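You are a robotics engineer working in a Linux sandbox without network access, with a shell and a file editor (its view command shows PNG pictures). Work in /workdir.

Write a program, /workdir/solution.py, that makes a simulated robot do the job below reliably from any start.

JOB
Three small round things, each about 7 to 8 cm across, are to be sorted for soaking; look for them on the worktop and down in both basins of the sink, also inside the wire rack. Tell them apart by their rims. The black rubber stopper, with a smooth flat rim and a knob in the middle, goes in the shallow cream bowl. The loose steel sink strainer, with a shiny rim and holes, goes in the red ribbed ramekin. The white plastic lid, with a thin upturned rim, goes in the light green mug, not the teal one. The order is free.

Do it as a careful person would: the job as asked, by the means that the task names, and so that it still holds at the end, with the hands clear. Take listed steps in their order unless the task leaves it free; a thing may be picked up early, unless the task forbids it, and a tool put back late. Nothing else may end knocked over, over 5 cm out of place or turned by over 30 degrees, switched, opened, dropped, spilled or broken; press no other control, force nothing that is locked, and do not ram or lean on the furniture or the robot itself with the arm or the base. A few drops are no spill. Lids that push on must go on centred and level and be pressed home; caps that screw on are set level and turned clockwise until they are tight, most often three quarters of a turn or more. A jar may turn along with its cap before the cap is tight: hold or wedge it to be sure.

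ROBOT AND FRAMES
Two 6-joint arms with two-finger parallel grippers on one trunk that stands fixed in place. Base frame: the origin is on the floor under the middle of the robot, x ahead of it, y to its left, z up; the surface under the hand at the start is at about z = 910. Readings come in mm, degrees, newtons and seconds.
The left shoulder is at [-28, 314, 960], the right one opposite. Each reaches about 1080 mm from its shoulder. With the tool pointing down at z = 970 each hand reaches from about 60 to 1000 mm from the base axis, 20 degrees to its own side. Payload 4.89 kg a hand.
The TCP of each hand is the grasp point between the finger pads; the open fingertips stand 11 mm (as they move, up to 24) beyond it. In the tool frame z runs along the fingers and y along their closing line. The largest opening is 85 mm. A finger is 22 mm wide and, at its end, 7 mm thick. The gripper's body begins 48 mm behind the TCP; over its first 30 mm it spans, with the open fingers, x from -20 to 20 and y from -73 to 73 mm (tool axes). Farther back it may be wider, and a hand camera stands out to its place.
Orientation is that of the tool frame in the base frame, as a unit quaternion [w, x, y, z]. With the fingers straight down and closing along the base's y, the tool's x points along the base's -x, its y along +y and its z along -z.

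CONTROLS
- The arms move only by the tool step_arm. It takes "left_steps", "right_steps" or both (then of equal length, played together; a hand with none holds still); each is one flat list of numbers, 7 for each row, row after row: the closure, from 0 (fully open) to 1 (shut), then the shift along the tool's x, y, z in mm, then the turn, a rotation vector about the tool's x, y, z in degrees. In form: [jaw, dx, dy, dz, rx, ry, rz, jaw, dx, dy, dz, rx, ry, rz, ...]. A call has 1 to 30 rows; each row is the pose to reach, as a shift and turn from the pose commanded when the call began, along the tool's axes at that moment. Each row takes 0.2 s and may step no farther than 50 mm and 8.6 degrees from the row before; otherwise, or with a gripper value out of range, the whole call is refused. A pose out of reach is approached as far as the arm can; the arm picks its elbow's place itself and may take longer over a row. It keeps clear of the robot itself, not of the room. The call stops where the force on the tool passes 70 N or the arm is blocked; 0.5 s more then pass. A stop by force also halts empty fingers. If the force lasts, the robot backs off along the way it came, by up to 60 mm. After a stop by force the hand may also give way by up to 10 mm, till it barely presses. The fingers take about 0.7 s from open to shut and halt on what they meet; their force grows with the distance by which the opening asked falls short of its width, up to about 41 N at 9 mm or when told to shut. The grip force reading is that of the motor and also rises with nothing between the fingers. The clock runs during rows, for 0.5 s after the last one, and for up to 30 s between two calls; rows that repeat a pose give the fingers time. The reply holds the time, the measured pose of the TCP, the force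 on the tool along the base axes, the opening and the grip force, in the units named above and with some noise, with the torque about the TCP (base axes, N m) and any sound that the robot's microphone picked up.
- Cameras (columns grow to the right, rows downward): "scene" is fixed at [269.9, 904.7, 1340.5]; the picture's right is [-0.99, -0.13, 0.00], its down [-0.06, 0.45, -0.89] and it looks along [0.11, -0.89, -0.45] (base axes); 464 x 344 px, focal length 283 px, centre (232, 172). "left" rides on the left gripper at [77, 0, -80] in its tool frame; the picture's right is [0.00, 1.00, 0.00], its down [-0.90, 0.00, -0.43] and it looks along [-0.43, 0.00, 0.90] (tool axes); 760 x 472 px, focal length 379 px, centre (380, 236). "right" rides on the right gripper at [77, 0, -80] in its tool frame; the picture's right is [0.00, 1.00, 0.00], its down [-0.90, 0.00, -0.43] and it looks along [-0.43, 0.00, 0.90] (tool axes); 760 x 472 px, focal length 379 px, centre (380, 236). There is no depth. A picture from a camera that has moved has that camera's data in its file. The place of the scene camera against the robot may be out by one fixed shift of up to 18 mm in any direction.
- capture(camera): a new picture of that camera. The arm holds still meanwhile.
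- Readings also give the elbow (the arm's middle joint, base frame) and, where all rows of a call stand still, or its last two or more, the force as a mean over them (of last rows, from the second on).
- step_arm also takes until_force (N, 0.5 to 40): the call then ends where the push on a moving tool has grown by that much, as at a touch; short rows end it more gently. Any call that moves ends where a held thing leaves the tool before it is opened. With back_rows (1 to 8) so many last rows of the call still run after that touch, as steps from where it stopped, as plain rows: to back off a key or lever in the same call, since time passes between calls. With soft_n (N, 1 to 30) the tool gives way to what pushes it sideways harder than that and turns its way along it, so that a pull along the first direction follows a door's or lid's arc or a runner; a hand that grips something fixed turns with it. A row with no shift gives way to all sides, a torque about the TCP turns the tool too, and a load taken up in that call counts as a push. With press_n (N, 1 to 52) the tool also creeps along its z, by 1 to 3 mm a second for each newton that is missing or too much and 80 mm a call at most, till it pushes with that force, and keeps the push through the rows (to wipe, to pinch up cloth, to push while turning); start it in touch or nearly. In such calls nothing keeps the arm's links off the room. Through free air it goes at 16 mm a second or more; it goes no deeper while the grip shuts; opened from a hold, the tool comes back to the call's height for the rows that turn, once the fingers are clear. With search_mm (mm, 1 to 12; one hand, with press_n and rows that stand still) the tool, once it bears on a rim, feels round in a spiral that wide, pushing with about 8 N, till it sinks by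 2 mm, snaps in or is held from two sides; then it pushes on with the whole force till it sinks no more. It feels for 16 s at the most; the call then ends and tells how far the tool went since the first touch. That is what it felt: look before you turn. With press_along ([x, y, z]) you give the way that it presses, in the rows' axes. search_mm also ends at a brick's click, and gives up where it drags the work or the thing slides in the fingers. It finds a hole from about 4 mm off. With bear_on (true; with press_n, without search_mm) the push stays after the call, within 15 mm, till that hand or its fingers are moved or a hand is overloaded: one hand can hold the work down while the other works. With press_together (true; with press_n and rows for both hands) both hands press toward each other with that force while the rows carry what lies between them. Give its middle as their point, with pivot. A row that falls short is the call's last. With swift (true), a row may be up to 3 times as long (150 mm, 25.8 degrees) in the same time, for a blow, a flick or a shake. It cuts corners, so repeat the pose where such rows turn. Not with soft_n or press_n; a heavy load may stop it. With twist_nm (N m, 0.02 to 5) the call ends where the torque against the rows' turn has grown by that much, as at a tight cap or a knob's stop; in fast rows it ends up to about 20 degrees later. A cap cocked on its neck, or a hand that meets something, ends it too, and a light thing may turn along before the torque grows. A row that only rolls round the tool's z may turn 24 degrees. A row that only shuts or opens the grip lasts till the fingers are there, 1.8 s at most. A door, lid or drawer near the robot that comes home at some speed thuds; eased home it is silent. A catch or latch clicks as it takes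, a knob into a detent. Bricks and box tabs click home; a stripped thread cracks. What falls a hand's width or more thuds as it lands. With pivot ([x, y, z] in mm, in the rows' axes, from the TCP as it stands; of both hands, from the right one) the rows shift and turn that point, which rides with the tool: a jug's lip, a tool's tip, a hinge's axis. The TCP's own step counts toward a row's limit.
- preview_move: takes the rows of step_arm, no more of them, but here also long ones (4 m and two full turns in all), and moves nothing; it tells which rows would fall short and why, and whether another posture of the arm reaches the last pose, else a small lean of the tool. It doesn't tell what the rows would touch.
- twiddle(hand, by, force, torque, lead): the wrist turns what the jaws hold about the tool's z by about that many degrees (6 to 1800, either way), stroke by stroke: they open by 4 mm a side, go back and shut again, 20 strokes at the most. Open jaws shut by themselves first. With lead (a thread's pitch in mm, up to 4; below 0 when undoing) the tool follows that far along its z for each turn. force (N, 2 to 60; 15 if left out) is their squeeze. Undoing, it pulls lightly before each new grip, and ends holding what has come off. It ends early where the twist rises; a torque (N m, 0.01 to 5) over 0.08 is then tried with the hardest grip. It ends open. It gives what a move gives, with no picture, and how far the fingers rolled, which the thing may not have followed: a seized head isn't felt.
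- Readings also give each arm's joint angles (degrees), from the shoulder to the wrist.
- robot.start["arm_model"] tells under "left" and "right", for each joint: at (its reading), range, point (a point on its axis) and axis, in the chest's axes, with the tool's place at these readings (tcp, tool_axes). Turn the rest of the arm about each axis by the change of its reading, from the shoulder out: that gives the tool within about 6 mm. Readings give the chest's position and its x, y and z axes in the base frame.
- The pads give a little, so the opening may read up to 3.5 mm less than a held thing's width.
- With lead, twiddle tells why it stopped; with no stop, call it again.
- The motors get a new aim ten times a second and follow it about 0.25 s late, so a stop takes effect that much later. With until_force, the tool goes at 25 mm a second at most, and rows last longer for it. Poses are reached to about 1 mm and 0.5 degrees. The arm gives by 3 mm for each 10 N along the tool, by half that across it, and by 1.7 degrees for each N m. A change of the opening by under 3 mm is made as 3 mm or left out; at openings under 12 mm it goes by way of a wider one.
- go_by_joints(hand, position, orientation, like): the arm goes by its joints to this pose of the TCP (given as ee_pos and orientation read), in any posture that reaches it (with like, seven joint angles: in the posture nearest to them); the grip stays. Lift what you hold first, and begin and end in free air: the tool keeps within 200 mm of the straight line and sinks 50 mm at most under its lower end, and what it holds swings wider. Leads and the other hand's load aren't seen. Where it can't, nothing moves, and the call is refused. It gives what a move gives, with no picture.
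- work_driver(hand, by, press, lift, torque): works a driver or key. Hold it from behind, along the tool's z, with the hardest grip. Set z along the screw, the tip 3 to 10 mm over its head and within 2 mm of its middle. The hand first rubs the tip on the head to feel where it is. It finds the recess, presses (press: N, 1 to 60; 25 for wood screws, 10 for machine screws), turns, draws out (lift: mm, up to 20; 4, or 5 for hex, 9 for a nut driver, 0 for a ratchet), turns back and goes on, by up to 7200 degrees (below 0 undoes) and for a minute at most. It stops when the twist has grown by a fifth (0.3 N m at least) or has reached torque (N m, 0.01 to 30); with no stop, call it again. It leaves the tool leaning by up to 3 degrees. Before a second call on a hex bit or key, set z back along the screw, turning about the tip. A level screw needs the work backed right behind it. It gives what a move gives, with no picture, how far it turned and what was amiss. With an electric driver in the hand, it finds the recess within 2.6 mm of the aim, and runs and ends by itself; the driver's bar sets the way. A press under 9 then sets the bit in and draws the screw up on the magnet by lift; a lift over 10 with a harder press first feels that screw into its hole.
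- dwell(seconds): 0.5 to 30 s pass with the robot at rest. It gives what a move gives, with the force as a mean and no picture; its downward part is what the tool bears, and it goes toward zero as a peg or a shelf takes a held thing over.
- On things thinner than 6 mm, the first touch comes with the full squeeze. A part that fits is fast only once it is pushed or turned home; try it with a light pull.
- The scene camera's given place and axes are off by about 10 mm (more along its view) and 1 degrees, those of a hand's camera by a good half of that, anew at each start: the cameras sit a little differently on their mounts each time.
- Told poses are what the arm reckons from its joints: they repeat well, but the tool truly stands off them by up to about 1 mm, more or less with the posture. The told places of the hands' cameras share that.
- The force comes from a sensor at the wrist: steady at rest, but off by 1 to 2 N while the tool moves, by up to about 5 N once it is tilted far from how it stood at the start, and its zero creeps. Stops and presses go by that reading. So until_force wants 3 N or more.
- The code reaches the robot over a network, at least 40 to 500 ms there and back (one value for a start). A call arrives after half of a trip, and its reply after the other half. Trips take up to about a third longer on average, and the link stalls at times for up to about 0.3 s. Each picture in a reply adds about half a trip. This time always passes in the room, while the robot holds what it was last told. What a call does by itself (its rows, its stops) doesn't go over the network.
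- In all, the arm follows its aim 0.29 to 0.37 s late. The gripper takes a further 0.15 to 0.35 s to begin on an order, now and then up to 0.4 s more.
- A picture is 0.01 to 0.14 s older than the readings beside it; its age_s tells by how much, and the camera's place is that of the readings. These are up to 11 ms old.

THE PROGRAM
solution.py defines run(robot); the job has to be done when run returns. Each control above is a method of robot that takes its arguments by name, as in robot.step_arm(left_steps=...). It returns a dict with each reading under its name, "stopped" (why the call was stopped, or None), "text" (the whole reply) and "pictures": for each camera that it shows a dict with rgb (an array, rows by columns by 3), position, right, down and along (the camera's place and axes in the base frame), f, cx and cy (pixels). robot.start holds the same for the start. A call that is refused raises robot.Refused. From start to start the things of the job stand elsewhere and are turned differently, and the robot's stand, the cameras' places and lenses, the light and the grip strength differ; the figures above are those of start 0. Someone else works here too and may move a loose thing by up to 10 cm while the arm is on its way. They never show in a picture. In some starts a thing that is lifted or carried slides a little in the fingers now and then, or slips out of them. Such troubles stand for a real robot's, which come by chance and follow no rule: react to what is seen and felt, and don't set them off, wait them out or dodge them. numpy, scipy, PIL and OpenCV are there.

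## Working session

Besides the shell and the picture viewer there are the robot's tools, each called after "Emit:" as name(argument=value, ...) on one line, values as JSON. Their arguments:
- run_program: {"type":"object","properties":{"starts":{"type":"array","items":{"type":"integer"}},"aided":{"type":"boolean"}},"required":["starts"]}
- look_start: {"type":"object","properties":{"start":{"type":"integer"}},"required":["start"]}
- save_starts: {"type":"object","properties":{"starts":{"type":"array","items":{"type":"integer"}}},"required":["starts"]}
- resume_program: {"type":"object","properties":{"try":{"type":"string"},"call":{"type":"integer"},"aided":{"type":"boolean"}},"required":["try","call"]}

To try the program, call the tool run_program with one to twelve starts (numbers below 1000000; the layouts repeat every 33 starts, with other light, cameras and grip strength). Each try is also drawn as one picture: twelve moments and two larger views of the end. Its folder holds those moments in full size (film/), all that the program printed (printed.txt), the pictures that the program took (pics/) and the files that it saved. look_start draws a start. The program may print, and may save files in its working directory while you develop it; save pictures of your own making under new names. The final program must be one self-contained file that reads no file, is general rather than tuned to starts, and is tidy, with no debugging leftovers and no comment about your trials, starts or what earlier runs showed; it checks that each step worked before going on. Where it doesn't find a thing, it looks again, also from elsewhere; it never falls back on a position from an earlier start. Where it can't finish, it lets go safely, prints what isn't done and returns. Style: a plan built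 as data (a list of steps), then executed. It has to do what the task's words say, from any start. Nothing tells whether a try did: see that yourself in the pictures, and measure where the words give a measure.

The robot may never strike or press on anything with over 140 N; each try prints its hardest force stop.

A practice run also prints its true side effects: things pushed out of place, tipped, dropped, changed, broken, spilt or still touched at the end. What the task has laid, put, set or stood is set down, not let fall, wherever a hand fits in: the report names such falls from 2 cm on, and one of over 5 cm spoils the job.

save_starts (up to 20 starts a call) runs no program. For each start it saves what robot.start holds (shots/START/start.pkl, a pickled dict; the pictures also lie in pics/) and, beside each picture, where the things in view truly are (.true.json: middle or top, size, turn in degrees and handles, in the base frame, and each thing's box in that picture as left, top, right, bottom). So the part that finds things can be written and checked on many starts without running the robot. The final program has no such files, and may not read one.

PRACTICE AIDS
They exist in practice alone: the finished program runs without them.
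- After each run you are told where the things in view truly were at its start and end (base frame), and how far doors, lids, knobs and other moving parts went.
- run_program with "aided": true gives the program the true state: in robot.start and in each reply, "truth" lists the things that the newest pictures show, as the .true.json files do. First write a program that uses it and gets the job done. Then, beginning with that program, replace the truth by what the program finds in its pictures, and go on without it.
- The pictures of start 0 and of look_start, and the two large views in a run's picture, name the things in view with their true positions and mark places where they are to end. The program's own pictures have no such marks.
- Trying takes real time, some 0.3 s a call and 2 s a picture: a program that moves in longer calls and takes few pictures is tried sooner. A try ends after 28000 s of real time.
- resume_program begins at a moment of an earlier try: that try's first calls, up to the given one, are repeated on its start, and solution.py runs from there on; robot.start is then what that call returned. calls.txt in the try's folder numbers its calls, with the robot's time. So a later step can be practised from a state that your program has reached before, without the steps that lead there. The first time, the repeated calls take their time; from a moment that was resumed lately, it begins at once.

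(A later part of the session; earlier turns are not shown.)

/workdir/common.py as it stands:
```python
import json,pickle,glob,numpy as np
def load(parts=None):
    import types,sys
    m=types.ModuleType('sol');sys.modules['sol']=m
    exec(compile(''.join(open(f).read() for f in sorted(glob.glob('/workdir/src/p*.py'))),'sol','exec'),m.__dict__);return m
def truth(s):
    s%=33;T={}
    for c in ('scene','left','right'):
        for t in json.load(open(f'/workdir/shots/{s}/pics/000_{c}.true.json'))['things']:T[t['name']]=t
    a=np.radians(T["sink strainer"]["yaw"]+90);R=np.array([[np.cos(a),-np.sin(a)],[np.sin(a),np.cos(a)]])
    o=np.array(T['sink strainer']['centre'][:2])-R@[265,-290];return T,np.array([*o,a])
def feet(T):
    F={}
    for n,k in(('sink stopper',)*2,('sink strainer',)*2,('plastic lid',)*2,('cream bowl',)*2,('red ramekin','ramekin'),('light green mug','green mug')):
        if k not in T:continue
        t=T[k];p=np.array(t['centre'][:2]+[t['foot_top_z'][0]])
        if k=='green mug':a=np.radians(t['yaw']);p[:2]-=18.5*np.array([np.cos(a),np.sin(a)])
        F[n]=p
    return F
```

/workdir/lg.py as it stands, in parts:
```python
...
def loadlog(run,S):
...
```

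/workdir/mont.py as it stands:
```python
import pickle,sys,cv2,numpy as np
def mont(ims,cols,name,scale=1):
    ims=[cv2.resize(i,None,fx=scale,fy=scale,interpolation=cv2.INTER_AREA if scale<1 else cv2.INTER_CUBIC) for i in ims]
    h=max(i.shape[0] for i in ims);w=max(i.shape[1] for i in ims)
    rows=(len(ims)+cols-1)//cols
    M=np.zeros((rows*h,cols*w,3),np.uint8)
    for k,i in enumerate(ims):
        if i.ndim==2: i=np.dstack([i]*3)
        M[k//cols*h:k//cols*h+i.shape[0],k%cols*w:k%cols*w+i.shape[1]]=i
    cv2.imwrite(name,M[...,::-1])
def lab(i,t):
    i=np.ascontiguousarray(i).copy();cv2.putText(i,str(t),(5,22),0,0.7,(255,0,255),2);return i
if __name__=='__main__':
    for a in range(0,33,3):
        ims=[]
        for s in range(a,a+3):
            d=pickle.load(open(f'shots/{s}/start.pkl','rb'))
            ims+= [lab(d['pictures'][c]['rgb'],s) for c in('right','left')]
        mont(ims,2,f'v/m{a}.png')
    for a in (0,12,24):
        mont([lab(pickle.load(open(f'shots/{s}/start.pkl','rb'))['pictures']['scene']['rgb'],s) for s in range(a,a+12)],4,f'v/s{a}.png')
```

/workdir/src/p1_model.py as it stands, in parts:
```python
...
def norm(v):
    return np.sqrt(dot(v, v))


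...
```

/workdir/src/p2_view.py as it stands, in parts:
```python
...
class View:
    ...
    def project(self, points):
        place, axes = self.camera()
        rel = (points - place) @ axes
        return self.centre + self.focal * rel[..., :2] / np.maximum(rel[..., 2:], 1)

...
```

Emit:
run_program(starts=[13,14,29,3], aided=true)

```text
start 13: the program ran to its end; ended at 433 s after 115 calls; force stops 0; side effects: none; picture: runs/010_start13/film.png
truly, at the start (base frame, mm): sink stopper middle [313.0, 952.0, 650.0], turned -147.0 degrees; cream bowl middle [747.0, 158.0, 932.0], turned -128.0 degrees; sink strainer middle [647.0, 608.0, 671.0], turned -45.0 degrees; ramekin middle [1001.0, -24.0, 933.0], turned 1.0 degrees; plastic lid middle [862.0, 49.0, 915.0], turned -142.0 degrees; green mug middle [1045.0, 210.0, 955.0], turned -53.0 degrees
truly, at the end (base frame, mm): sink stopper middle [746.0, 159.0, 929.0], turned 120.0 degrees; cream bowl middle [747.0, 158.0, 932.0], turned -128.0 degrees; sink strainer middle [1000.0, -25.0, 951.0], turned -97.0 degrees; ramekin middle [1001.0, -24.0, 933.0], turned 1.0 degrees; green mug middle [1045.0, 210.0, 955.0], turned -54.0 degrees
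truly, parts that move: dishwasher program dial turns from 0 (shut) to 240 (open) degrees: 0 at the start, 0 to 0 on the way, 0 at the end; tap lever turns from 0 (shut) to 30 (open) degrees: -0 at the start, -0 to -0 on the way, -0 at the end; temperature collar turns from 0 (shut) to 90 (open) degrees: -0 at the start, -0 to -0 on the way, -0 at the end; tap spout turns from 0 (shut) to 60 (open) degrees: 0 at the start, 0 to 0 on the way, 0 at the end; grinding plate turns from 0 (shut) to 360 (open) degrees: 0 at the start, 0 to 0 on the way, 0 at the end; left sink cupboard door turns from 0 (shut) to 108 (open) degrees: 0 at the start, 0 to 0 on the way, 0 at the end; right sink cupboard door turns from 0 (shut) to 108 (open) degrees: 0 at the start, 0 to 0 on the way, 0 at the end; right cupboard drawer slides from 0 (shut) to 555 (open) mm: 0 at the start, 0 to 0 on the way, 0 at the end
t_in ['cream bowl'] left tcp [ 747.5  158.  1043.5] lean 0 gap 60.5 F [-0.1, 0.1, -0.2] 
[75 t252 cpu0] lies_in ['sink stopper', 'cream bowl']  -> True
[75 t252 cpu20] choose_leg ['sink strainer', 'red ramekin']  -> ('left', array([651.5, 392.7, 910. ]))
[76 t275 cpu0] set_gap [] left tcp [ 784.5  195.  1127.1] lean 16 gap 23.2 F [-0.1, -0.7, 0.3] 
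[79 t294 cpu0] feel_towards [] left tcp [647.6 610.3 692.2] lean 7 gap 23.2 F [0.3, -0.1, 0.6] aim [647.4 609.5 692.4] -> False
[80 t296 cpu0] set_gap [] left tcp [647.7 610.2 692.4] lean 7 gap 12.0 F [-0.2, 0.0, 0.9] 
[81 t300 cpu5] take ['sink strainer'] left tcp [652.5 625.4 831. ] lean 7 gap 12.0 F [-0.1, 0.1, -0.5] 
[83 t310 cpu0] feel_towards [] left tcp [651.8 394.6 949.2] lean 7 gap 12.0 F [-0.1, -0.4, -0.1] aim [652.2 394.5 933.4] -> True
[84 t312 cpu0] set_gap [] left tcp [651.9 394.7 949.6] lean 7 gap 22.8 F [-0.1, -0.4, 0.3] 
[85 t314 cpu0] let_go [] left tcp [ 652.2  394.2 1037.5] lean 7 gap 22.8 F [-0.1, 0.1, -0.1] -> True
[85 t314 cpu0] put_down [] left tcp [ 652.2  394.2 1037.5] lean 7 gap 22.8 F [-0.1, 0.1, -0.1] 
[85 t314 cpu6] choose_leg ['sink strainer', 'red ramekin']  -> ('right', None)
[87 t330 cpu0] set_gap [] right tcp [ 304.9 -503.9 1318.7] lean 0 gap 22.8 F [-0.1, -0.3, 0.3] 
[91 t349 cpu0] feel_towards [] right tcp [645.5 388.9 947.1] lean 35 gap 22.8 F [-1.2, 0.6, 0.7] aim [645.1 389.1 946.9] -> False
[92 t351 cpu0] set_gap [] right tcp [645.4 389.1 947.3] lean 35 gap 12.0 F [-1.5, 0.7, 1.1] 
[93 t354 cpu0] take ['sink strainer'] right tcp [ 608.4  352.2 1019.7] lean 35 gap 12.0 F [-0.9, 0.8, -0.2] 
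      in hand off [ 1.9 -0.8  1.4] tilt 5 model 5.3
[97 t367 cpu0] feel_towards [] right tcp [991.6 -25.4 974.3] lean 40 gap 12.0 F [-2.0, 0.4, 0.6] aim [991.2 -26.6 956.4] -> True
[98 t369 cpu0] set_gap [] right tcp [991.2 -26.7 974.5] lean 40 gap 22.8 F [-1.5, 0.1, 0.7] 
[99 t371 cpu0] let_go [] right tcp [ 991.7  -25.4 1060.5] lean 40 gap 22.8 F [-1.9, 0.1, 0.2] -> True
[99 t371 cpu0] put_in ['red ramekin'] right tcp [ 991.7  -25.4 1060.5] lean 40 gap 22.8 F [-1.9, 0.1, 0.2] 
[102 t380 cpu0] lies_in ['sink strainer', 'red ramekin']  -> True
[107 t401 cpu0] lies_in ['plastic lid', 'light green mug']  -> True
[109 t405 cpu0] lies_in ['sink stopper', 'cream bowl']  -> True
[113 t422 cpu0] lies_in ['sink strainer', 'red ramekin']  -> True
[115 t433 cpu0] clear_hands []  
the plastic lid is in the light green mug
the sink stopper is in the cream bowl
the sink strainer is in the red ramekin

start 14: the program ran to its end; ended at 356 s after 105 calls; force stops 0; side effects: none; picture: runs/010_start14/film.png
truly, at the start (base frame, mm): sink stopper middle [829.0, 388.0, 650.0], turned 31.0 degrees; cream bowl middle [800.0, -271.0, 932.0], turned -90.0 degrees; sink strainer middle [887.0, -77.0, 671.0], turned -90.0 degrees; ramekin middle [552.0, -517.0, 933.0], turned -178.0 degrees; plastic lid middle [557.0, -234.0, 915.0], turned 105.0 degrees; green mug middle [994.0, -398.0, 955.0], turned -25.0 degrees
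truly, at the end (base frame, mm): sink stopper middle [801.0, -272.0, 929.0], turned -134.0 degrees; cream bowl middle [800.0, -271.0, 932.0], turned -90.0 degrees; sink strainer middle [552.0, -517.0, 951.0], turned -135.0 degrees; ramekin middle [552.0, -517.0, 933.0], turned -178.0 degrees; green mug middle [994.0, -398.0, 955.0], turned -25.0 degrees
truly, parts that move: tap lever turns from 0 (shut) to 30 (open) degrees: -0 at the start, -0 to -0 on the way, -0 at the end; temperature collar turns from 0 (shut) to 90 (open) degrees: -0 at the start, -0 to -0 on the way, -0 at the end; tap spout turns from 0 (shut) to 60 (open) degrees: 0 at the start, 0 to 0 on the way, 0 at the end; soap pump slides from 0 (shut) to 13 (open) mm: -0 at the start, -0 to -0 on the way, -0 at the end; disposer button slides from 0 (shut) to 5 (open) mm: -0 at the start, -0 to -0 on the way, -0 at the end; grinding plate turns from 0 (shut) to 360 (open) degrees: 0 at the start, 0 to 0 on the way, 0 at the end
 left tcp [ 790.9 -265.8 1044. ] lean 35 gap 59.6 F [3.3, -2.2, 0.8] 
[69 t225 cpu0] lies_in ['sink stopper', 'cream bowl']  -> True
[69 t225 cpu8] choose_leg ['sink strainer', 'red ramekin']  -> ('left', array([ 588.8, -294.1,  910. ]))
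[71 t241 cpu0] set_gap [] left tcp [ 305.3  503.6 1317.4] lean 0 gap 22.8 F [0.9, 0.7, -0.7] 
[76 t262 cpu0] feel_towards [] left tcp [884.8 -73.1 694.8] lean 18 gap 22.8 F [2.0, -1.2, 0.9] aim [884.9 -72.7 694.8] -> False
[77 t264 cpu0] set_gap [] left tcp [884.8 -73.1 694.9] lean 18 gap 12.0 F [1.9, -1.4, 0.8] 
[78 t268 cpu2] take ['sink strainer'] left tcp [866.3 -33.9 828.2] lean 18 gap 12.0 F [2.0, -1.6, 0.1] 
[80 t277 cpu0] feel_towards [] left tcp [ 588.6 -289.6  949.3] lean 18 gap 12.0 F [1.1, -1.0, 2.0] aim [ 588.1 -289.5  935.8] -> True
[81 t279 cpu0] set_gap [] left tcp [ 588.6 -288.8  949.3] lean 18 gap 23.2 F [1.4, -1.1, 0.0] 
[82 t282 cpu0] let_go [] left tcp [ 588.1 -289.2 1039.6] lean 18 gap 23.2 F [2.2, -2.1, -0.9] -> True
[82 t282 cpu1] put_down [] left tcp [ 588.1 -289.2 1039.6] lean 18 gap 23.2 F [2.2, -2.1, -0.9] 
[82 t282 cpu4] choose_leg ['sink strainer', 'red ramekin']  -> ('right', None)
[85 t300 cpu0] set_gap [] right tcp [ 304.6 -501.1 1319.9] lean 0 gap 23.2 F [-0.6, -0.2, -0.3] 
[88 t315 cpu0] feel_towards [] right tcp [ 590.  -293.7  944.6] lean 0 gap 23.2 F [-0.5, 0.1, 0.0] aim [ 590. -294.  945.] -> False
[89 t317 cpu0] set_gap [] right tcp [ 590.  -293.7  944.7] lean 0 gap 12.0 F [-0.8, 0.0, 0.2] 
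[90 t320 cpu6] take ['sink strainer'] right tcp [ 589.7 -293.6 1035. ] lean 0 gap 12.0 F [-0.3, 0.3, -0.8] 
      in hand off [0.2 0.1 0.2] tilt 1 model 0.7
[94 t330 cpu0] feel_towards [] right tcp [ 552.8 -517.3  970.1] lean 0 gap 12.0 F [-0.8, 0.2, 0.7] aim [ 552.  -517.   954.7] -> True
[95 t332 cpu0] set_gap [] right tcp [ 552.8 -517.3  970.1] lean 0 gap 22.8 F [-0.7, 0.4, 0.2] 
[96 t334 cpu0] let_go [] right tcp [ 551.3 -516.7 1058.8] lean 0 gap 22.8 F [-0.7, 0.0, -0.3] -> True
[96 t334 cpu0] put_in ['red ramekin'] right tcp [ 551.3 -516.7 1058.8] lean 0 gap 22.8 F [-0.7, 0.0, -0.3] 
[98 t336 cpu0] lies_in ['sink strainer', 'red ramekin']  -> True
[100 t343 cpu0] lies_in ['plastic lid', 'light green mug']  -> True
[102 t348 cpu0] lies_in ['sink stopper', 'cream bowl']  -> True
[104 t352 cpu0] lies_in ['sink strainer', 'red ramekin']  -> True
[105 t356 cpu0] clear_hands []  
the plastic lid is in the light green mug
the sink stopper is in the cream bowl
the sink strainer is in the red ramekin

start 29: the program ran to its end; ended at 335 s after 98 calls; force stops 0; side effects: none; picture: runs/010_start29/film.png
truly, at the start (base frame, mm): sink stopper middle [663.0, 477.0, 650.0], turned 92.0 degrees; cream bowl middle [663.0, -213.0, 932.0], turned -177.0 degrees; sink strainer middle [587.0, 123.0, 671.0], turned -90.0 degrees; ramekin middle [260.0, -432.0, 933.0], turned 112.0 degrees; plastic lid middle [257.0, -132.0, 915.0], turned 87.0 degrees; green mug middle [466.0, -488.0, 955.0], turned -158.0 degrees; juice glass middle [750.0, -360.0, 956.0], turned -90.0 degrees
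truly, at the end (base frame, mm): sink stopper middle [665.0, -214.0, 929.0], turned 62.0 degrees; cream bowl middle [663.0, -213.0, 932.0], turned -176.0 degrees; sink strainer middle [260.0, -431.0, 951.0], turned 179.0 degrees; ramekin middle [261.0, -431.0, 933.0], turned 112.0 degrees; plastic lid middle [483.0, -481.0, 922.0], turned 29.0 degrees; green mug middle [467.0, -488.0, 955.0], turned -158.0 degrees; tap spout middle [730.0, 438.0, 1233.0], turned to 0.0 degrees (shut 0.0, open 60.0)
truly, parts that move: tap spout turns from 0 (shut) to 60 (open) degrees: 0 at the start, 0 to 0 on the way, 0 at the end; tap lever turns from 0 (shut) to 30 (open) degrees: -0 at the start, -0 to -0 on the way, -0 at the end; temperature collar turns from 0 (shut) to 90 (open) degrees: -0 at the start, -0 to -0 on the way, -0 at the end; grinding plate turns from 0 (shut) to 360 (open) degrees: 0 at the start, 0 to 0 on the way, 0 at the end; disposer button slides from 0 (shut) to 5 (open) mm: -0 at the start, -0 to -0 on the way, -0 at the end
'] left tcp [ 663.3 -207.7 1045.5] lean 15 gap 60.5 F [-0.4, 0.6, -0.2] 
[65 t221 cpu1] lies_in ['sink stopper', 'cream bowl']  -> True
[65 t221 cpu6] choose_leg ['sink strainer', 'red ramekin']  -> ('left', array([ 408.8, -126.8,  910. ]))
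[67 t235 cpu0] set_gap [] left tcp [ 314.1  370.1 1318.3] lean 0 gap 23.7 F [-0.2, 1.0, -0.8] 
[70 t252 cpu0] feel_towards [] left tcp [588.4 124.5 691.3] lean 10 gap 23.7 F [-0.4, 1.3, 0.1] aim [588.  124.8 691.5] -> False
[71 t254 cpu0] set_gap [] left tcp [588.4 124.5 691.3] lean 10 gap 12.0 F [-0.3, 1.5, 0.1] 
[72 t258 cpu5] take ['sink strainer'] left tcp [600.  146.  829.6] lean 10 gap 12.0 F [0.5, 0.5, -1.0] 
[74 t267 cpu0] feel_towards [] left tcp [ 411.4 -126.4  945.8] lean 10 gap 12.0 F [0.7, 1.0, 1.0] aim [ 410.5 -125.8  932.3] -> True
[75 t269 cpu0] set_gap [] left tcp [ 411.3 -126.4  945.8] lean 10 gap 23.1 F [0.6, 0.4, 0.1] 
[76 t272 cpu0] let_go [] left tcp [ 410.8 -125.3 1036.1] lean 10 gap 23.1 F [-0.4, 0.9, -0.1] -> True
[76 t272 cpu1] put_down [] left tcp [ 410.8 -125.3 1036.1] lean 10 gap 23.1 F [-0.4, 0.9, -0.1] 
[76 t272 cpu2] choose_leg ['sink strainer', 'red ramekin']  -> ('right', None)
[78 t283 cpu0] set_gap [] right tcp [ 314.3 -369.7 1318.3] lean 0 gap 22.8 F [0.2, 1.5, 0.0] 
[81 t295 cpu0] feel_towards [] right tcp [ 409.6 -126.3  946.9] lean 5 gap 22.8 F [0.5, 0.2, 0.1] aim [ 409.5 -126.1  946.6] -> False
[82 t297 cpu0] set_gap [] right tcp [ 409.6 -126.3  947. ] lean 5 gap 12.0 F [0.5, 0.3, 0.4] 
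[83 t300 cpu3] take ['sink strainer'] right tcp [ 405.3 -119.2 1036.5] lean 5 gap 12.0 F [0.4, 0.7, -0.9] 
      in hand off [ 0.2  0.1 -0. ] tilt 5 model 5.3
[87 t312 cpu0] feel_towards [] right tcp [ 261.8 -429.4  973.4] lean 10 gap 12.0 F [0.5, 0.6, -0.7] aim [ 261.5 -429.5  956.8] -> True
[88 t313 cpu0] set_gap [] right tcp [ 261.8 -429.4  973.6] lean 10 gap 23.1 F [0.6, 0.7, -0.3] 
[89 t316 cpu0] let_go [] right tcp [ 261.3 -429.  1061. ] lean 10 gap 23.1 F [0.6, 0.2, -0.5] -> True
[89 t316 cpu0] put_in ['red ramekin'] right tcp [ 261.3 -429.  1061. ] lean 10 gap 23.1 F [0.6, 0.2, -0.5] 
[91 t319 cpu0] lies_in ['sink strainer', 'red ramekin']  -> True
[93 t322 cpu0] lies_in ['plastic lid', 'light green mug']  -> True
[95 t326 cpu0] lies_in ['sink stopper', 'cream bowl']  -> True
[97 t332 cpu0] lies_in ['sink strainer', 'red ramekin']  -> True
[98 t335 cpu0] clear_hands []  
the plastic lid is in the light green mug
the sink stopper is in the cream bowl
the sink strainer is in the red ramekin

start 3: the program ran to its end; ended at 342 s after 103 calls; force stops 0; side effects: none; picture: runs/010_start3/film.png
truly, at the start (base frame, mm): sink stopper middle [517.0, 312.0, 650.0], turned -132.0 degrees; cream bowl middle [593.0, -470.0, 932.0], turned -90.0 degrees; sink strainer middle [637.0, -227.0, 671.0], turned -90.0 degrees; ramekin middle [316.0, -551.0, 933.0], turned -28.0 degrees; plastic lid middle [296.0, -363.0, 915.0], turned 120.0 degrees; green mug middle [856.0, -529.0, 955.0], turned 142.0 degrees; tap spout middle [780.0, 88.0, 1233.0], turned to 0.0 degrees (shut 0.0, open 60.0)
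truly, at the end (base frame, mm): sink stopper middle [593.0, -470.0, 929.0], turned 157.0 degrees; cream bowl middle [593.0, -470.0, 932.0], turned -90.0 degrees; sink strainer middle [321.0, -551.0, 950.0], turned -147.0 degrees; ramekin middle [318.0, -550.0, 933.0], turned -27.0 degrees; green mug middle [857.0, -529.0, 955.0], turned 142.0 degrees
truly, parts that move: tap spout turns from 0 (shut) to 60 (open) degrees: 0 at the start, 0 to 0 on the way, 0 at the end; tap lever turns from 0 (shut) to 30 (open) degrees: -0 at the start, -0 to -0 on the way, -0 at the end; temperature collar turns from 0 (shut) to 90 (open) degrees: -0 at the start, -0 to -0 on the way, -0 at the end; disposer button slides from 0 (shut) to 5 (open) mm: -0 at the start, -0 to -0 on the way, -0 at the end; soap pump slides from 0 (shut) to 13 (open) mm: -0 at the start, -0 to -0 on the way, -0 at the end; grinding plate turns from 0 (shut) to 360 (open) degrees: 0 at the start, 0 to 0 on the way, 0 at the end
ht green mug']  -> True
[64 t198 cpu1] choose_leg ['sink stopper', 'cream bowl']  -> ('right', None)
[65 t202 cpu0] set_gap [] right tcp [ 843.8 -586.8 1172. ] lean 16 gap 60.0 F [-0.1, 0.3, -0.1] 
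[70 t227 cpu0] feel_towards [] right tcp [516.7 312.  672.1] lean 0 gap 60.0 F [0.0, 0.0, 0.3] aim [517.  312.  672.2] -> False
[71 t230 cpu0] set_gap [] right tcp [516.8 312.1 673.3] lean 0 gap 27.6 F [-0.1, -0.7, 2.3] 
[72 t233 cpu4] take ['sink stopper'] right tcp [517.6 311.9 810.8] lean 0 gap 27.6 F [0.3, -0.1, -1.0] 
      in hand off [-0.4  0.2  0.3] tilt 0 model 0.2
[77 t251 cpu0] feel_towards [] right tcp [ 593.7 -470.   952.3] lean 0 gap 27.6 F [0.2, 0.1, 1.4] aim [ 592.9 -470.   939.3] -> True
[78 t253 cpu0] set_gap [] right tcp [ 592.7 -469.8  952.4] lean 0 gap 60.4 F [0.3, -0.4, 0.1] 
[79 t256 cpu0] let_go [] right tcp [ 592.9 -469.7 1042.9] lean 0 gap 60.4 F [-0.4, 0.4, 0.0] -> True
[79 t256 cpu1] put_in ['cream bowl'] right tcp [ 592.9 -469.7 1042.9] lean 0 gap 60.4 F [-0.4, 0.4, 0.0] 
[81 t258 cpu0] lies_in ['sink stopper', 'cream bowl']  -> True
[81 t258 cpu16] choose_leg ['sink strainer', 'red ramekin']  -> ('right', None)
[82 t278 cpu0] set_gap [] right tcp [ 639.2 -496.7 1127.2] lean 16 gap 23.2 F [0.4, 0.3, -0.1] 
[86 t295 cpu0] feel_towards [] right tcp [ 636.7 -218.6  696.1] lean 29 gap 23.2 F [0.6, -0.3, 0.6] aim [ 636.6 -218.1  696.1] -> False
[87 t297 cpu0] set_gap [] right tcp [ 636.6 -218.6  696.2] lean 29 gap 12.0 F [0.9, -0.4, 0.8] 
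[88 t301 cpu2] take ['sink strainer'] right tcp [ 634.1 -150.3  818.7] lean 29 gap 12.0 F [0.5, -0.3, 0.1] 
      in hand off [-0.9 -0.4 -5.9] tilt 5 model 0.4
[92 t316 cpu0] feel_towards [] right tcp [ 323.1 -547.2  972.8] lean 29 gap 12.0 F [0.8, -1.0, -0.6] aim [ 322.9 -546.3  961.2] -> True
[93 t318 cpu0] set_gap [] right tcp [ 324.  -547.4  972.9] lean 29 gap 22.8 F [0.7, -0.5, 0.0] 
[94 t321 cpu0] let_go [] right tcp [ 322.3 -545.8 1065.6] lean 29 gap 22.8 F [0.7, -0.2, -0.2] -> True
[94 t321 cpu1] put_in ['red ramekin'] right tcp [ 322.3 -545.8 1065.6] lean 29 gap 22.8 F [0.7, -0.2, -0.2] 
[96 t324 cpu0] lies_in ['sink strainer', 'red ramekin']  -> True
[98 t330 cpu0] lies_in ['plastic lid', 'light green mug']  -> True
[100 t334 cpu0] lies_in ['sink stopper', 'cream bowl']  -> True
[102 t338 cpu0] lies_in ['sink strainer', 'red ramekin']  -> True
[103 t342 cpu0] clear_hands []  
the plastic lid is in the light green mug
the sink stopper is in the cream bowl
the sink strainer is in the red ramekin
```

```bash
cd /workdir; for s in 13 14 29 3; do echo == $s; grep -v "set_gap\|put_down\|\] let_go\|\] put_in" runs/010_start$s/printed.txt | head -42| cut -c1-200; done
```

```text
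== 13
[9 t26 cpu5] calibrate [] [ 2.7 -2.6  2.4 -0.3 -0.2 -0.3] 
[9 t26 cpu0] place_sink [] [250.9 627.3  45.5] 
[19 t64 cpu4] calibrate [] [ 3.4  1.   6.1 -0.7  0.3 -0.1] 
[32 t103 cpu0] survey []  
[32 t103 cpu1] place_sink [] [248.5 625.   45.3] 
[32 t103 cpu4] map_room []  
[32 t103 cpu1] choose_leg ['plastic lid', 'light green mug']  -> ('left', None)
[37 t131 cpu0] feel_towards [] left tcp [860.5  49.  931.4] lean 5 gap 80.5 F [0.1, -0.1, 0.4] aim [860.7  49.3 931. ] -> False
[39 t136 cpu2] take ['plastic lid'] left tcp [ 853.5   51.8 1020.3] lean 5 gap 61.5 F [0.0, -0.1, -0.5] 
      in hand off [ 0.1 -0.1  1.9] tilt 30 model 30.3
[43 t147 cpu0] feel_towards [] left tcp [1024.2  224.9 1014.6] lean 35 gap 61.2 F [0.5, 1.0, 1.4] aim [1024.3  224.8 1009.5] -> True
[49 t164 cpu0] lies_in ['plastic lid', 'light green mug']  -> True
[49 t164 cpu1] choose_leg ['sink stopper', 'cream bowl']  -> ('left', None)
[54 t189 cpu0] feel_towards [] left tcp [313.5 952.4 672.5] lean 0 gap 60.0 F [-0.1, -0.2, 0.6] aim [313.  952.  672.2] -> False
[57 t197 cpu3] take ['sink stopper'] left tcp [313.3 952.  812.2] lean 0 gap 60.0 F [0.0, -0.2, -0.3] -> raised
the fingers missed the sink stopper
[57 t197 cpu1] choose_leg ['sink stopper', 'cream bowl']  -> ('left', None)
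[64 t215 cpu0] feel_towards [] left tcp [ 307.1 1019.8  672.3] lean 0 gap 60.0 F [0.2, 0.2, 0.7] aim [ 306.  1020.   672.2] -> False
[66 t222 cpu1] take ['sink stopper'] left tcp [ 305.4 1020.7  811.6] lean 0 gap 27.2 F [0.1, 0.1, -0.7] 
      in hand off [ 0.8 -0.1  8.6] tilt 0 model 0.2
[71 t243 cpu0] feel_towards [] left tcp [747.3 158.5 961.1] lean 0 gap 27.2 F [0.1, 0.4, 1.2] aim [747.2 157.9 939.2] -> True
[75 t252 cpu0] lies_in ['sink stopper', 'cream bowl']  -> True
[75 t252 cpu20] choose_leg ['sink strainer', 'red ramekin']  -> ('left', array([651.5, 392.7, 910. ]))
[79 t294 cpu0] feel_towards [] left tcp [647.6 610.3 692.2] lean 7 gap 23.2 F [0.3, -0.1, 0.6] aim [647.4 609.5 692.4] -> False
[81 t300 cpu5] take ['sink strainer'] left tcp [652.5 625.4 831. ] lean 7 gap 12.0 F [-0.1, 0.1, -0.5] 
[83 t310 cpu0] feel_towards [] left tcp [651.8 394.6 949.2] lean 7 gap 12.0 F [-0.1, -0.4, -0.1] aim [652.2 394.5 933.4] -> True
[85 t314 cpu6] choose_leg ['sink strainer', 'red ramekin']  -> ('right', None)
[91 t349 cpu0] feel_towards [] right tcp [645.5 388.9 947.1] lean 35 gap 22.8 F [-1.2, 0.6, 0.7] aim [645.1 389.1 946.9] -> False
[93 t354 cpu0] take ['sink strainer'] right tcp [ 608.4  352.2 1019.7] lean 35 gap 12.0 F [-0.9, 0.8, -0.2] 
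      in hand off [ 1.9 -0.8  1.4] tilt 5 model 5.3
[97 t367 cpu0] feel_towards [] right tcp [991.6 -25.4 974.3] lean 40 gap 12.0 F [-2.0, 0.4, 0.6] aim [991.2 -26.6 956.4] -> True
[102 t380 cpu0] lies_in ['sink strainer', 'red ramekin']  -> True
[107 t401 cpu0] lies_in ['plastic lid', 'light green mug']  -> True
[109 t405 cpu0] lies_in ['sink stopper', 'cream bowl']  -> True
[113 t422 cpu0] lies_in ['sink strainer', 'red ramekin']  -> True
[115 t433 cpu0] clear_hands []  
the plastic lid is in the light green mug
the sink stopper is in the cream bowl
the sink strainer is in the red ramekin
== 14
[9 t24 cpu6] calibrate [] [-3.1  0.1  6.   0.1 -0.  -0.3] 
[9 t24 cpu0] place_sink [] [618.4 213.5   0.2] 
[18 t58 cpu4] calibrate [] [-1.  -2.  -0.5 -0.1 -0.8  0.3] 
[32 t96 cpu0] survey []  
[32 t96 cpu1] place_sink [] [621.7 215.9  -0.1] 
[32 t96 cpu3] map_room []  
[32 t96 cpu0] choose_leg ['plastic lid', 'light green mug']  -> ('right', None)
[37 t119 cpu0] feel_towards [] right tcp [ 557.1 -233.3  930. ] lean 0 gap 80.0 F [-0.1, 0.6, -0.3] aim [ 557.  -234.   930.1] -> False
[39 t124 cpu0] take ['plastic lid'] right tcp [ 556.9 -234.  1019.7] lean 0 gap 61.6 F [0.3, 0.3, -0.5] 
      in hand off [-0.2  0.2  5.1] tilt 19 model 19.6
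[43 t137 cpu0] feel_towards [] right tcp [ 971.9 -389.  1015.1] lean 20 gap 60.4 F [0.1, 0.8, 0.7] aim [ 972.4 -388.9 1009.3] -> True
[49 t151 cpu0] lies_in ['plastic lid', 'light green mug']  -> True
[49 t151 cpu1] choose_leg ['sink stopper', 'cream bowl']  -> ('left', None)
[56 t179 cpu0] feel_towards [] left tcp [833.3 384.1 674.4] lean 25 gap 60.4 F [-2.0, 0.3, -1.7] aim [832.9 384.1 674.7] -> False
[58 t186 cpu1] take ['sink stopper'] left tcp [874.1 343.3 800.4] lean 25 gap 26.0 F [-2.4, 0.2, -2.9] 
      in hand off [-0.3 -0.   0.4] tilt 10 model 9.6
[63 t202 cpu0] feel_towards [] left tcp [ 791.1 -265.6  959.8] lean 35 gap 26.0 F [3.6, -2.0, 3.2] aim [ 791.1 -265.8  940.1] -> True
[69 t225 cpu0] lies_in ['sink stopper', 'cream bowl']  -> True
[69 t225 cpu8] choose_leg ['sink strainer', 'red ramekin']  -> ('left', array([ 588.8, -294.1,  910. ]))
[76 t262 cpu0] feel_towards [] left tcp [884.8 -73.1 694.8] lean 18 gap 22.8 F [2.0, -1.2, 0.9] aim [884.9 -72.7 694.8] -> False
[78 t268 cpu2] take ['sink strainer'] left tcp [866.3 -33.9 828.2] lean 18 gap 12.0 F [2.0, -1.6, 0.1] 
[80 t277 cpu0] feel_towards [] left tcp [ 588.6 -289.6  949.3] lean 18 gap 12.0 F [1.1, -1.0, 2.0] aim [ 588.1 -289.5  935.8] -> True
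[82 t282 cpu4] choose_leg ['sink strainer', 'red ramekin']  -> ('right', None)
[88 t315 cpu0] feel_towards [] right tcp [ 590.  -293.7  944.6] lean 0 gap 23.2 F [-0.5, 0.1, 0.0] aim [ 590. -294.  945.] -> False
[90 t320 cpu6] take ['sink strainer'] right tcp [ 589.7 -293.6 1035. ] lean 0 gap 12.0 F [-0.3, 0.3, -0.8] 
      in hand off [0.2 0.1 0.2] tilt 1 model 0.7
[94 t330 cpu0] feel_towards [] right tcp [ 552.8 -517.3  970.1] lean 0 gap 12.0 F [-0.8, 0.2, 0.7] aim [ 552.  -517.   954.7] -> True
[98 t336 cpu0] lies_in ['sink strainer', 'red ramekin']  -> True
[100 t343 cpu0] lies_in ['plastic lid', 'light green mug']  -> True
[102 t348 cpu0] lies_in ['sink stopper', 'cream bowl']  -> True
[104 t352 cpu0] lies_in ['sink strainer', 'red ramekin']  -> True
[105 t356 cpu0] clear_hands []  
the plastic lid is in the light green mug
the sink stopper is in the cream bowl
the sink strainer is in the red ramekin
== 29
[9 t26 cpu5] calibrate [] [ 0.7 -1.1 -3.5  0.6 -0.5  0.6] 
[9 t26 cpu0] place_sink [] [320.2 414.7   0.1] 
[18 t56 cpu4] calibrate [] [ 3.9  1.6  2.9  0.4  0.5 -0.4] 
[31 t95 cpu0] survey []  
[31 t95 cpu1] place_sink [] [318.6 412.8   0.2] 
[31 t95 cpu3] map_room []  
[31 t95 cpu0] choose_leg ['plastic lid', 'light green mug']  -> ('right', None)
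[36 t117 cpu0] feel_towards [] right tcp [ 257.2 -131.5  930.3] lean 0 gap 80.3 F [0.1, 0.5, 0.0] aim [ 257.  -132.   930.1] -> False
[38 t122 cpu1] take ['plastic lid'] right tcp [ 256.3 -132.2 1019.8] lean 0 gap 61.6 F [0.0, 0.8, -0.5] 
      in hand off [ 0.1 -0.3  0.1] tilt 1 model 0.3
[42 t135 cpu0] feel_towards [] right tcp [ 483.6 -481.  1015.4] lean 0 gap 61.6 F [0.6, 0.6, -0.4] aim [ 483.5 -481.3 1006.6] -> True
[47 t143 cpu0] lies_in ['plastic lid', 'light green mug']  -> True
[47 t143 cpu1] choose_leg ['sink stopper', 'cream bowl']  -> ('left', None)
[52 t167 cpu0] feel_towards [] left tcp [659.6 481.7 674.5] lean 15 gap 60.5 F [-0.1, 0.5, 0.7] aim [660.4 481.5 674.3] -> False
[54 t173 cpu4] take ['sink stopper'] left tcp [641.6 511.5 808.5] lean 15 gap 26.0 F [0.0, 0.5, -0.2] 
      in hand off [-0.7  1.   0.3] tilt 0 model 0.4
[59 t202 cpu0] feel_towards [] left tcp [ 663.6 -207.9  955.6] lean 15 gap 26.0 F [0.1, 1.1, 1.0] aim [ 663.  -207.8  942. ] -> True
[65 t221 cpu1] lies_in ['sink stopper', 'cream bowl']  -> True
[65 t221 cpu6] choose_leg ['sink strainer', 'red ramekin']  -> ('left', array([ 408.8, -126.8,  910. ]))
[70 t252 cpu0] feel_towards [] left tcp [588.4 124.5 691.3] lean 10 gap 23.7 F [-0.4, 1.3, 0.1] aim [588.  124.8 691.5] -> False
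[72 t258 cpu5] take ['sink strainer'] left tcp [600.  146.  829.6] lean 10 gap 12.0 F [0.5, 0.5, -1.0] 
[74 t267 cpu0] feel_towards [] left tcp [ 411.4 -126.4  945.8] lean 10 gap 12.0 F [0.7, 1.0, 1.0] aim [ 410.5 -125.8  932.3] -> True
[76 t272 cpu2] choose_leg ['sink strainer', 'red ramekin']  -> ('right', None)
[81 t295 cpu0] feel_towards [] right tcp [ 409.6 -126.3  946.9] lean 5 gap 22.8 F [0.5, 0.2, 0.1] aim [ 409.5 -126.1  946.6] -> False
[83 t300 cpu3] take ['sink strainer'] right tcp [ 405.3 -119.2 1036.5] lean 5 gap 12.0 F [0.4, 0.7, -0.9] 
      in hand off [ 0.2  0.1 -0. ] tilt 5 model 5.3
[87 t312 cpu0] feel_towards [] right tcp [ 261.8 -429.4  973.4] lean 10 gap 12.0 F [0.5, 0.6, -0.7] aim [ 261.5 -429.5  956.8] -> True
[91 t319 cpu0] lies_in ['sink strainer', 'red ramekin']  -> True
[93 t322 cpu0] lies_in ['plastic lid', 'light green mug']  -> True
[95 t326 cpu0] lies_in ['sink stopper', 'cream bowl']  -> True
[97 t332 cpu0] lies_in ['sink strainer', 'red ramekin']  -> True
[98 t335 cpu0] clear_hands []  
the plastic lid is in the light green mug
the sink stopper is in the cream bowl
the sink strainer is in the red ramekin
== 3
[9 t26 cpu6] calibrate [] [-1.9  6.5 -5.9  0.2 -0.3  0.4] 
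[9 t26 cpu0] place_sink [] [334.5 -11.9  10.8] 
[19 t62 cpu4] calibrate [] [ 3.1 -1.5  4.3 -0.3  0.4 -0.3] 
[33 t106 cpu1] survey []  
[33 t106 cpu1] place_sink [] [369.7  64.8   0.1] 
[33 t106 cpu2] map_room []  
[33 t106 cpu0] choose_leg ['plastic lid', 'light green mug']  -> ('right', None)
[38 t128 cpu0] feel_towards [] right tcp [ 295.8 -363.1  930.8] lean 0 gap 80.0 F [0.0, 0.2, -0.1] aim [ 296.  -363.   930.1] -> False
[40 t133 cpu1] take ['plastic lid'] right tcp [ 295.5 -362.9 1019.4] lean 0 gap 61.2 F [-0.2, -0.3, -0.4] 
   call 41 STOPPED stopped in row 6 (right hand): the held thing left the tool; the commanded pose is now the measured one 85.1 49.2
the plastic lid slipped out of the fingers
[47 t147 cpu0] lies_in ['plastic lid', 'light green mug']  -> False
[49 t152 cpu0] search ['plastic lid']  
[49 t152 cpu0] choose_leg ['plastic lid', 'light green mug']  -> ('right', None)
[53 t166 cpu0] feel_towards [] right tcp [ 365.7 -394.5  930.5] lean 0 gap 80.0 F [0.2, 0.0, -0.4] aim [ 366.  -394.   930.1] -> False
[55 t171 cpu0] take ['plastic lid'] right tcp [ 365.4 -393.7 1019.4] lean 0 gap 61.2 F [-0.1, 0.3, -0.4] 
      in hand off [-0.1 -0.2 -0.6] tilt 0 model 0.3
[59 t186 cpu0] feel_towards [] right tcp [ 870.3 -540.3 1017. ] lean 0 gap 61.2 F [-0.1, 0.0, -0.5] aim [ 870.4 -540.4 1006.6] -> True
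[64 t198 cpu0] lies_in ['plastic lid', 'light green mug']  -> True
[64 t198 cpu1] choose_leg ['sink stopper', 'cream bowl']  -> ('right', None)
[70 t227 cpu0] feel_towards [] right tcp [516.7 312.  672.1] lean 0 gap 60.0 F [0.0, 0.0, 0.3] aim [517.  312.  672.2] -> False
[72 t233 cpu4] take ['sink stopper'] right tcp [517.6 311.9 810.8] lean 0 gap 27.6 F [0.3, -0.1, -1.0] 
      in hand off [-0.4  0.2  0.3] tilt 0 model 0.2
[77 t251 cpu0] feel_towards [] right tcp [ 593.7 -470.   952.3] lean 0 gap 27.6 F [0.2, 0.1, 1.4] aim [ 592.9 -470.   939.3] -> True
[81 t258 cpu0] lies_in ['sink stopper', 'cream bowl']  -> True
[81 t258 cpu16] choose_leg ['sink strainer', 'red ramekin']  -> ('right', None)
[86 t295 cpu0] feel_towards [] right tcp [ 636.7 -218.6  696.1] lean 29 gap 23.2 F [0.6, -0.3, 0.6] aim [ 636.6 -218.1  696.1] -> False
[88 t301 cpu2] take ['sink strainer'] right tcp [ 634.1 -150.3  818.7] lean 29 gap 12.0 F [0.5, -0.3, 0.1] 
      in hand off [-0.9 -0.4 -5.9] tilt 5 model 0.4
[92 t316 cpu0] feel_towards [] right tcp [ 323.1 -547.2  972.8] lean 29 gap 12.0 F [0.8, -1.0, -0.6] aim [ 322.9 -546.3  961.2] -> True
[96 t324 cpu0] lies_in ['sink strainer', 'red ramekin']  -> True
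[98 t330 cpu0] lies_in ['plastic lid', 'light green mug']  -> True
[100 t334 cpu0] lies_in ['sink stopper', 'cream bowl']  -> True
[102 t338 cpu0] lies_in ['sink strainer', 'red ramekin']  -> True
[103 t342 cpu0] clear_hands []  
the plastic lid is in the light green mug
the sink stopper is in the cream bowl
the sink strainer is in the red ramekin
```

```bash
cd /workdir && python3 - <<'EOF'
from lg import *
S=load();ims=[]
for r in('010_start13','010_start14','010_start29','010_start3'):
    V,room,A,D=loadlog(r,S)
    for v in V[-3:]:
        it=min((S.MUG,S.BOWL,S.RAMEKIN),key=lambda d:S.norm(v.project(v.F[d.name]+[0,0,d.height])-[380,170]))
        R=130 if it is S.BOWL else 85
        u,w=v.project(v.F[it.name]+[0,0,it.height]).astype(int);im=np.pad(v.rgb,((R,R),(R,R),(0,0)))[w:w+2*R,u:u+2*R]
        ims.append(lab(cv2.resize((255*(im/255.)**(1/1.3)).astype(np.uint8),(290,290),interpolation=cv2.INTER_CUBIC),r[9:]))
    print(r,[(k,v.T[k]['centre'],v.T[k]['tilt'],v.T[k]['foot_top_z']) for k in('plastic lid','sink strainer','sink stopper')])
mont(ims,6,'v/b.png')
mont([lab(v.rgb,v.index) for v in V[:8]],4,'v/a.png',.55)
EOF
```

```text
Traceback (most recent call last):
  File "<stdin>", line 10, in <module>
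KeyError: 'plastic lid'
```

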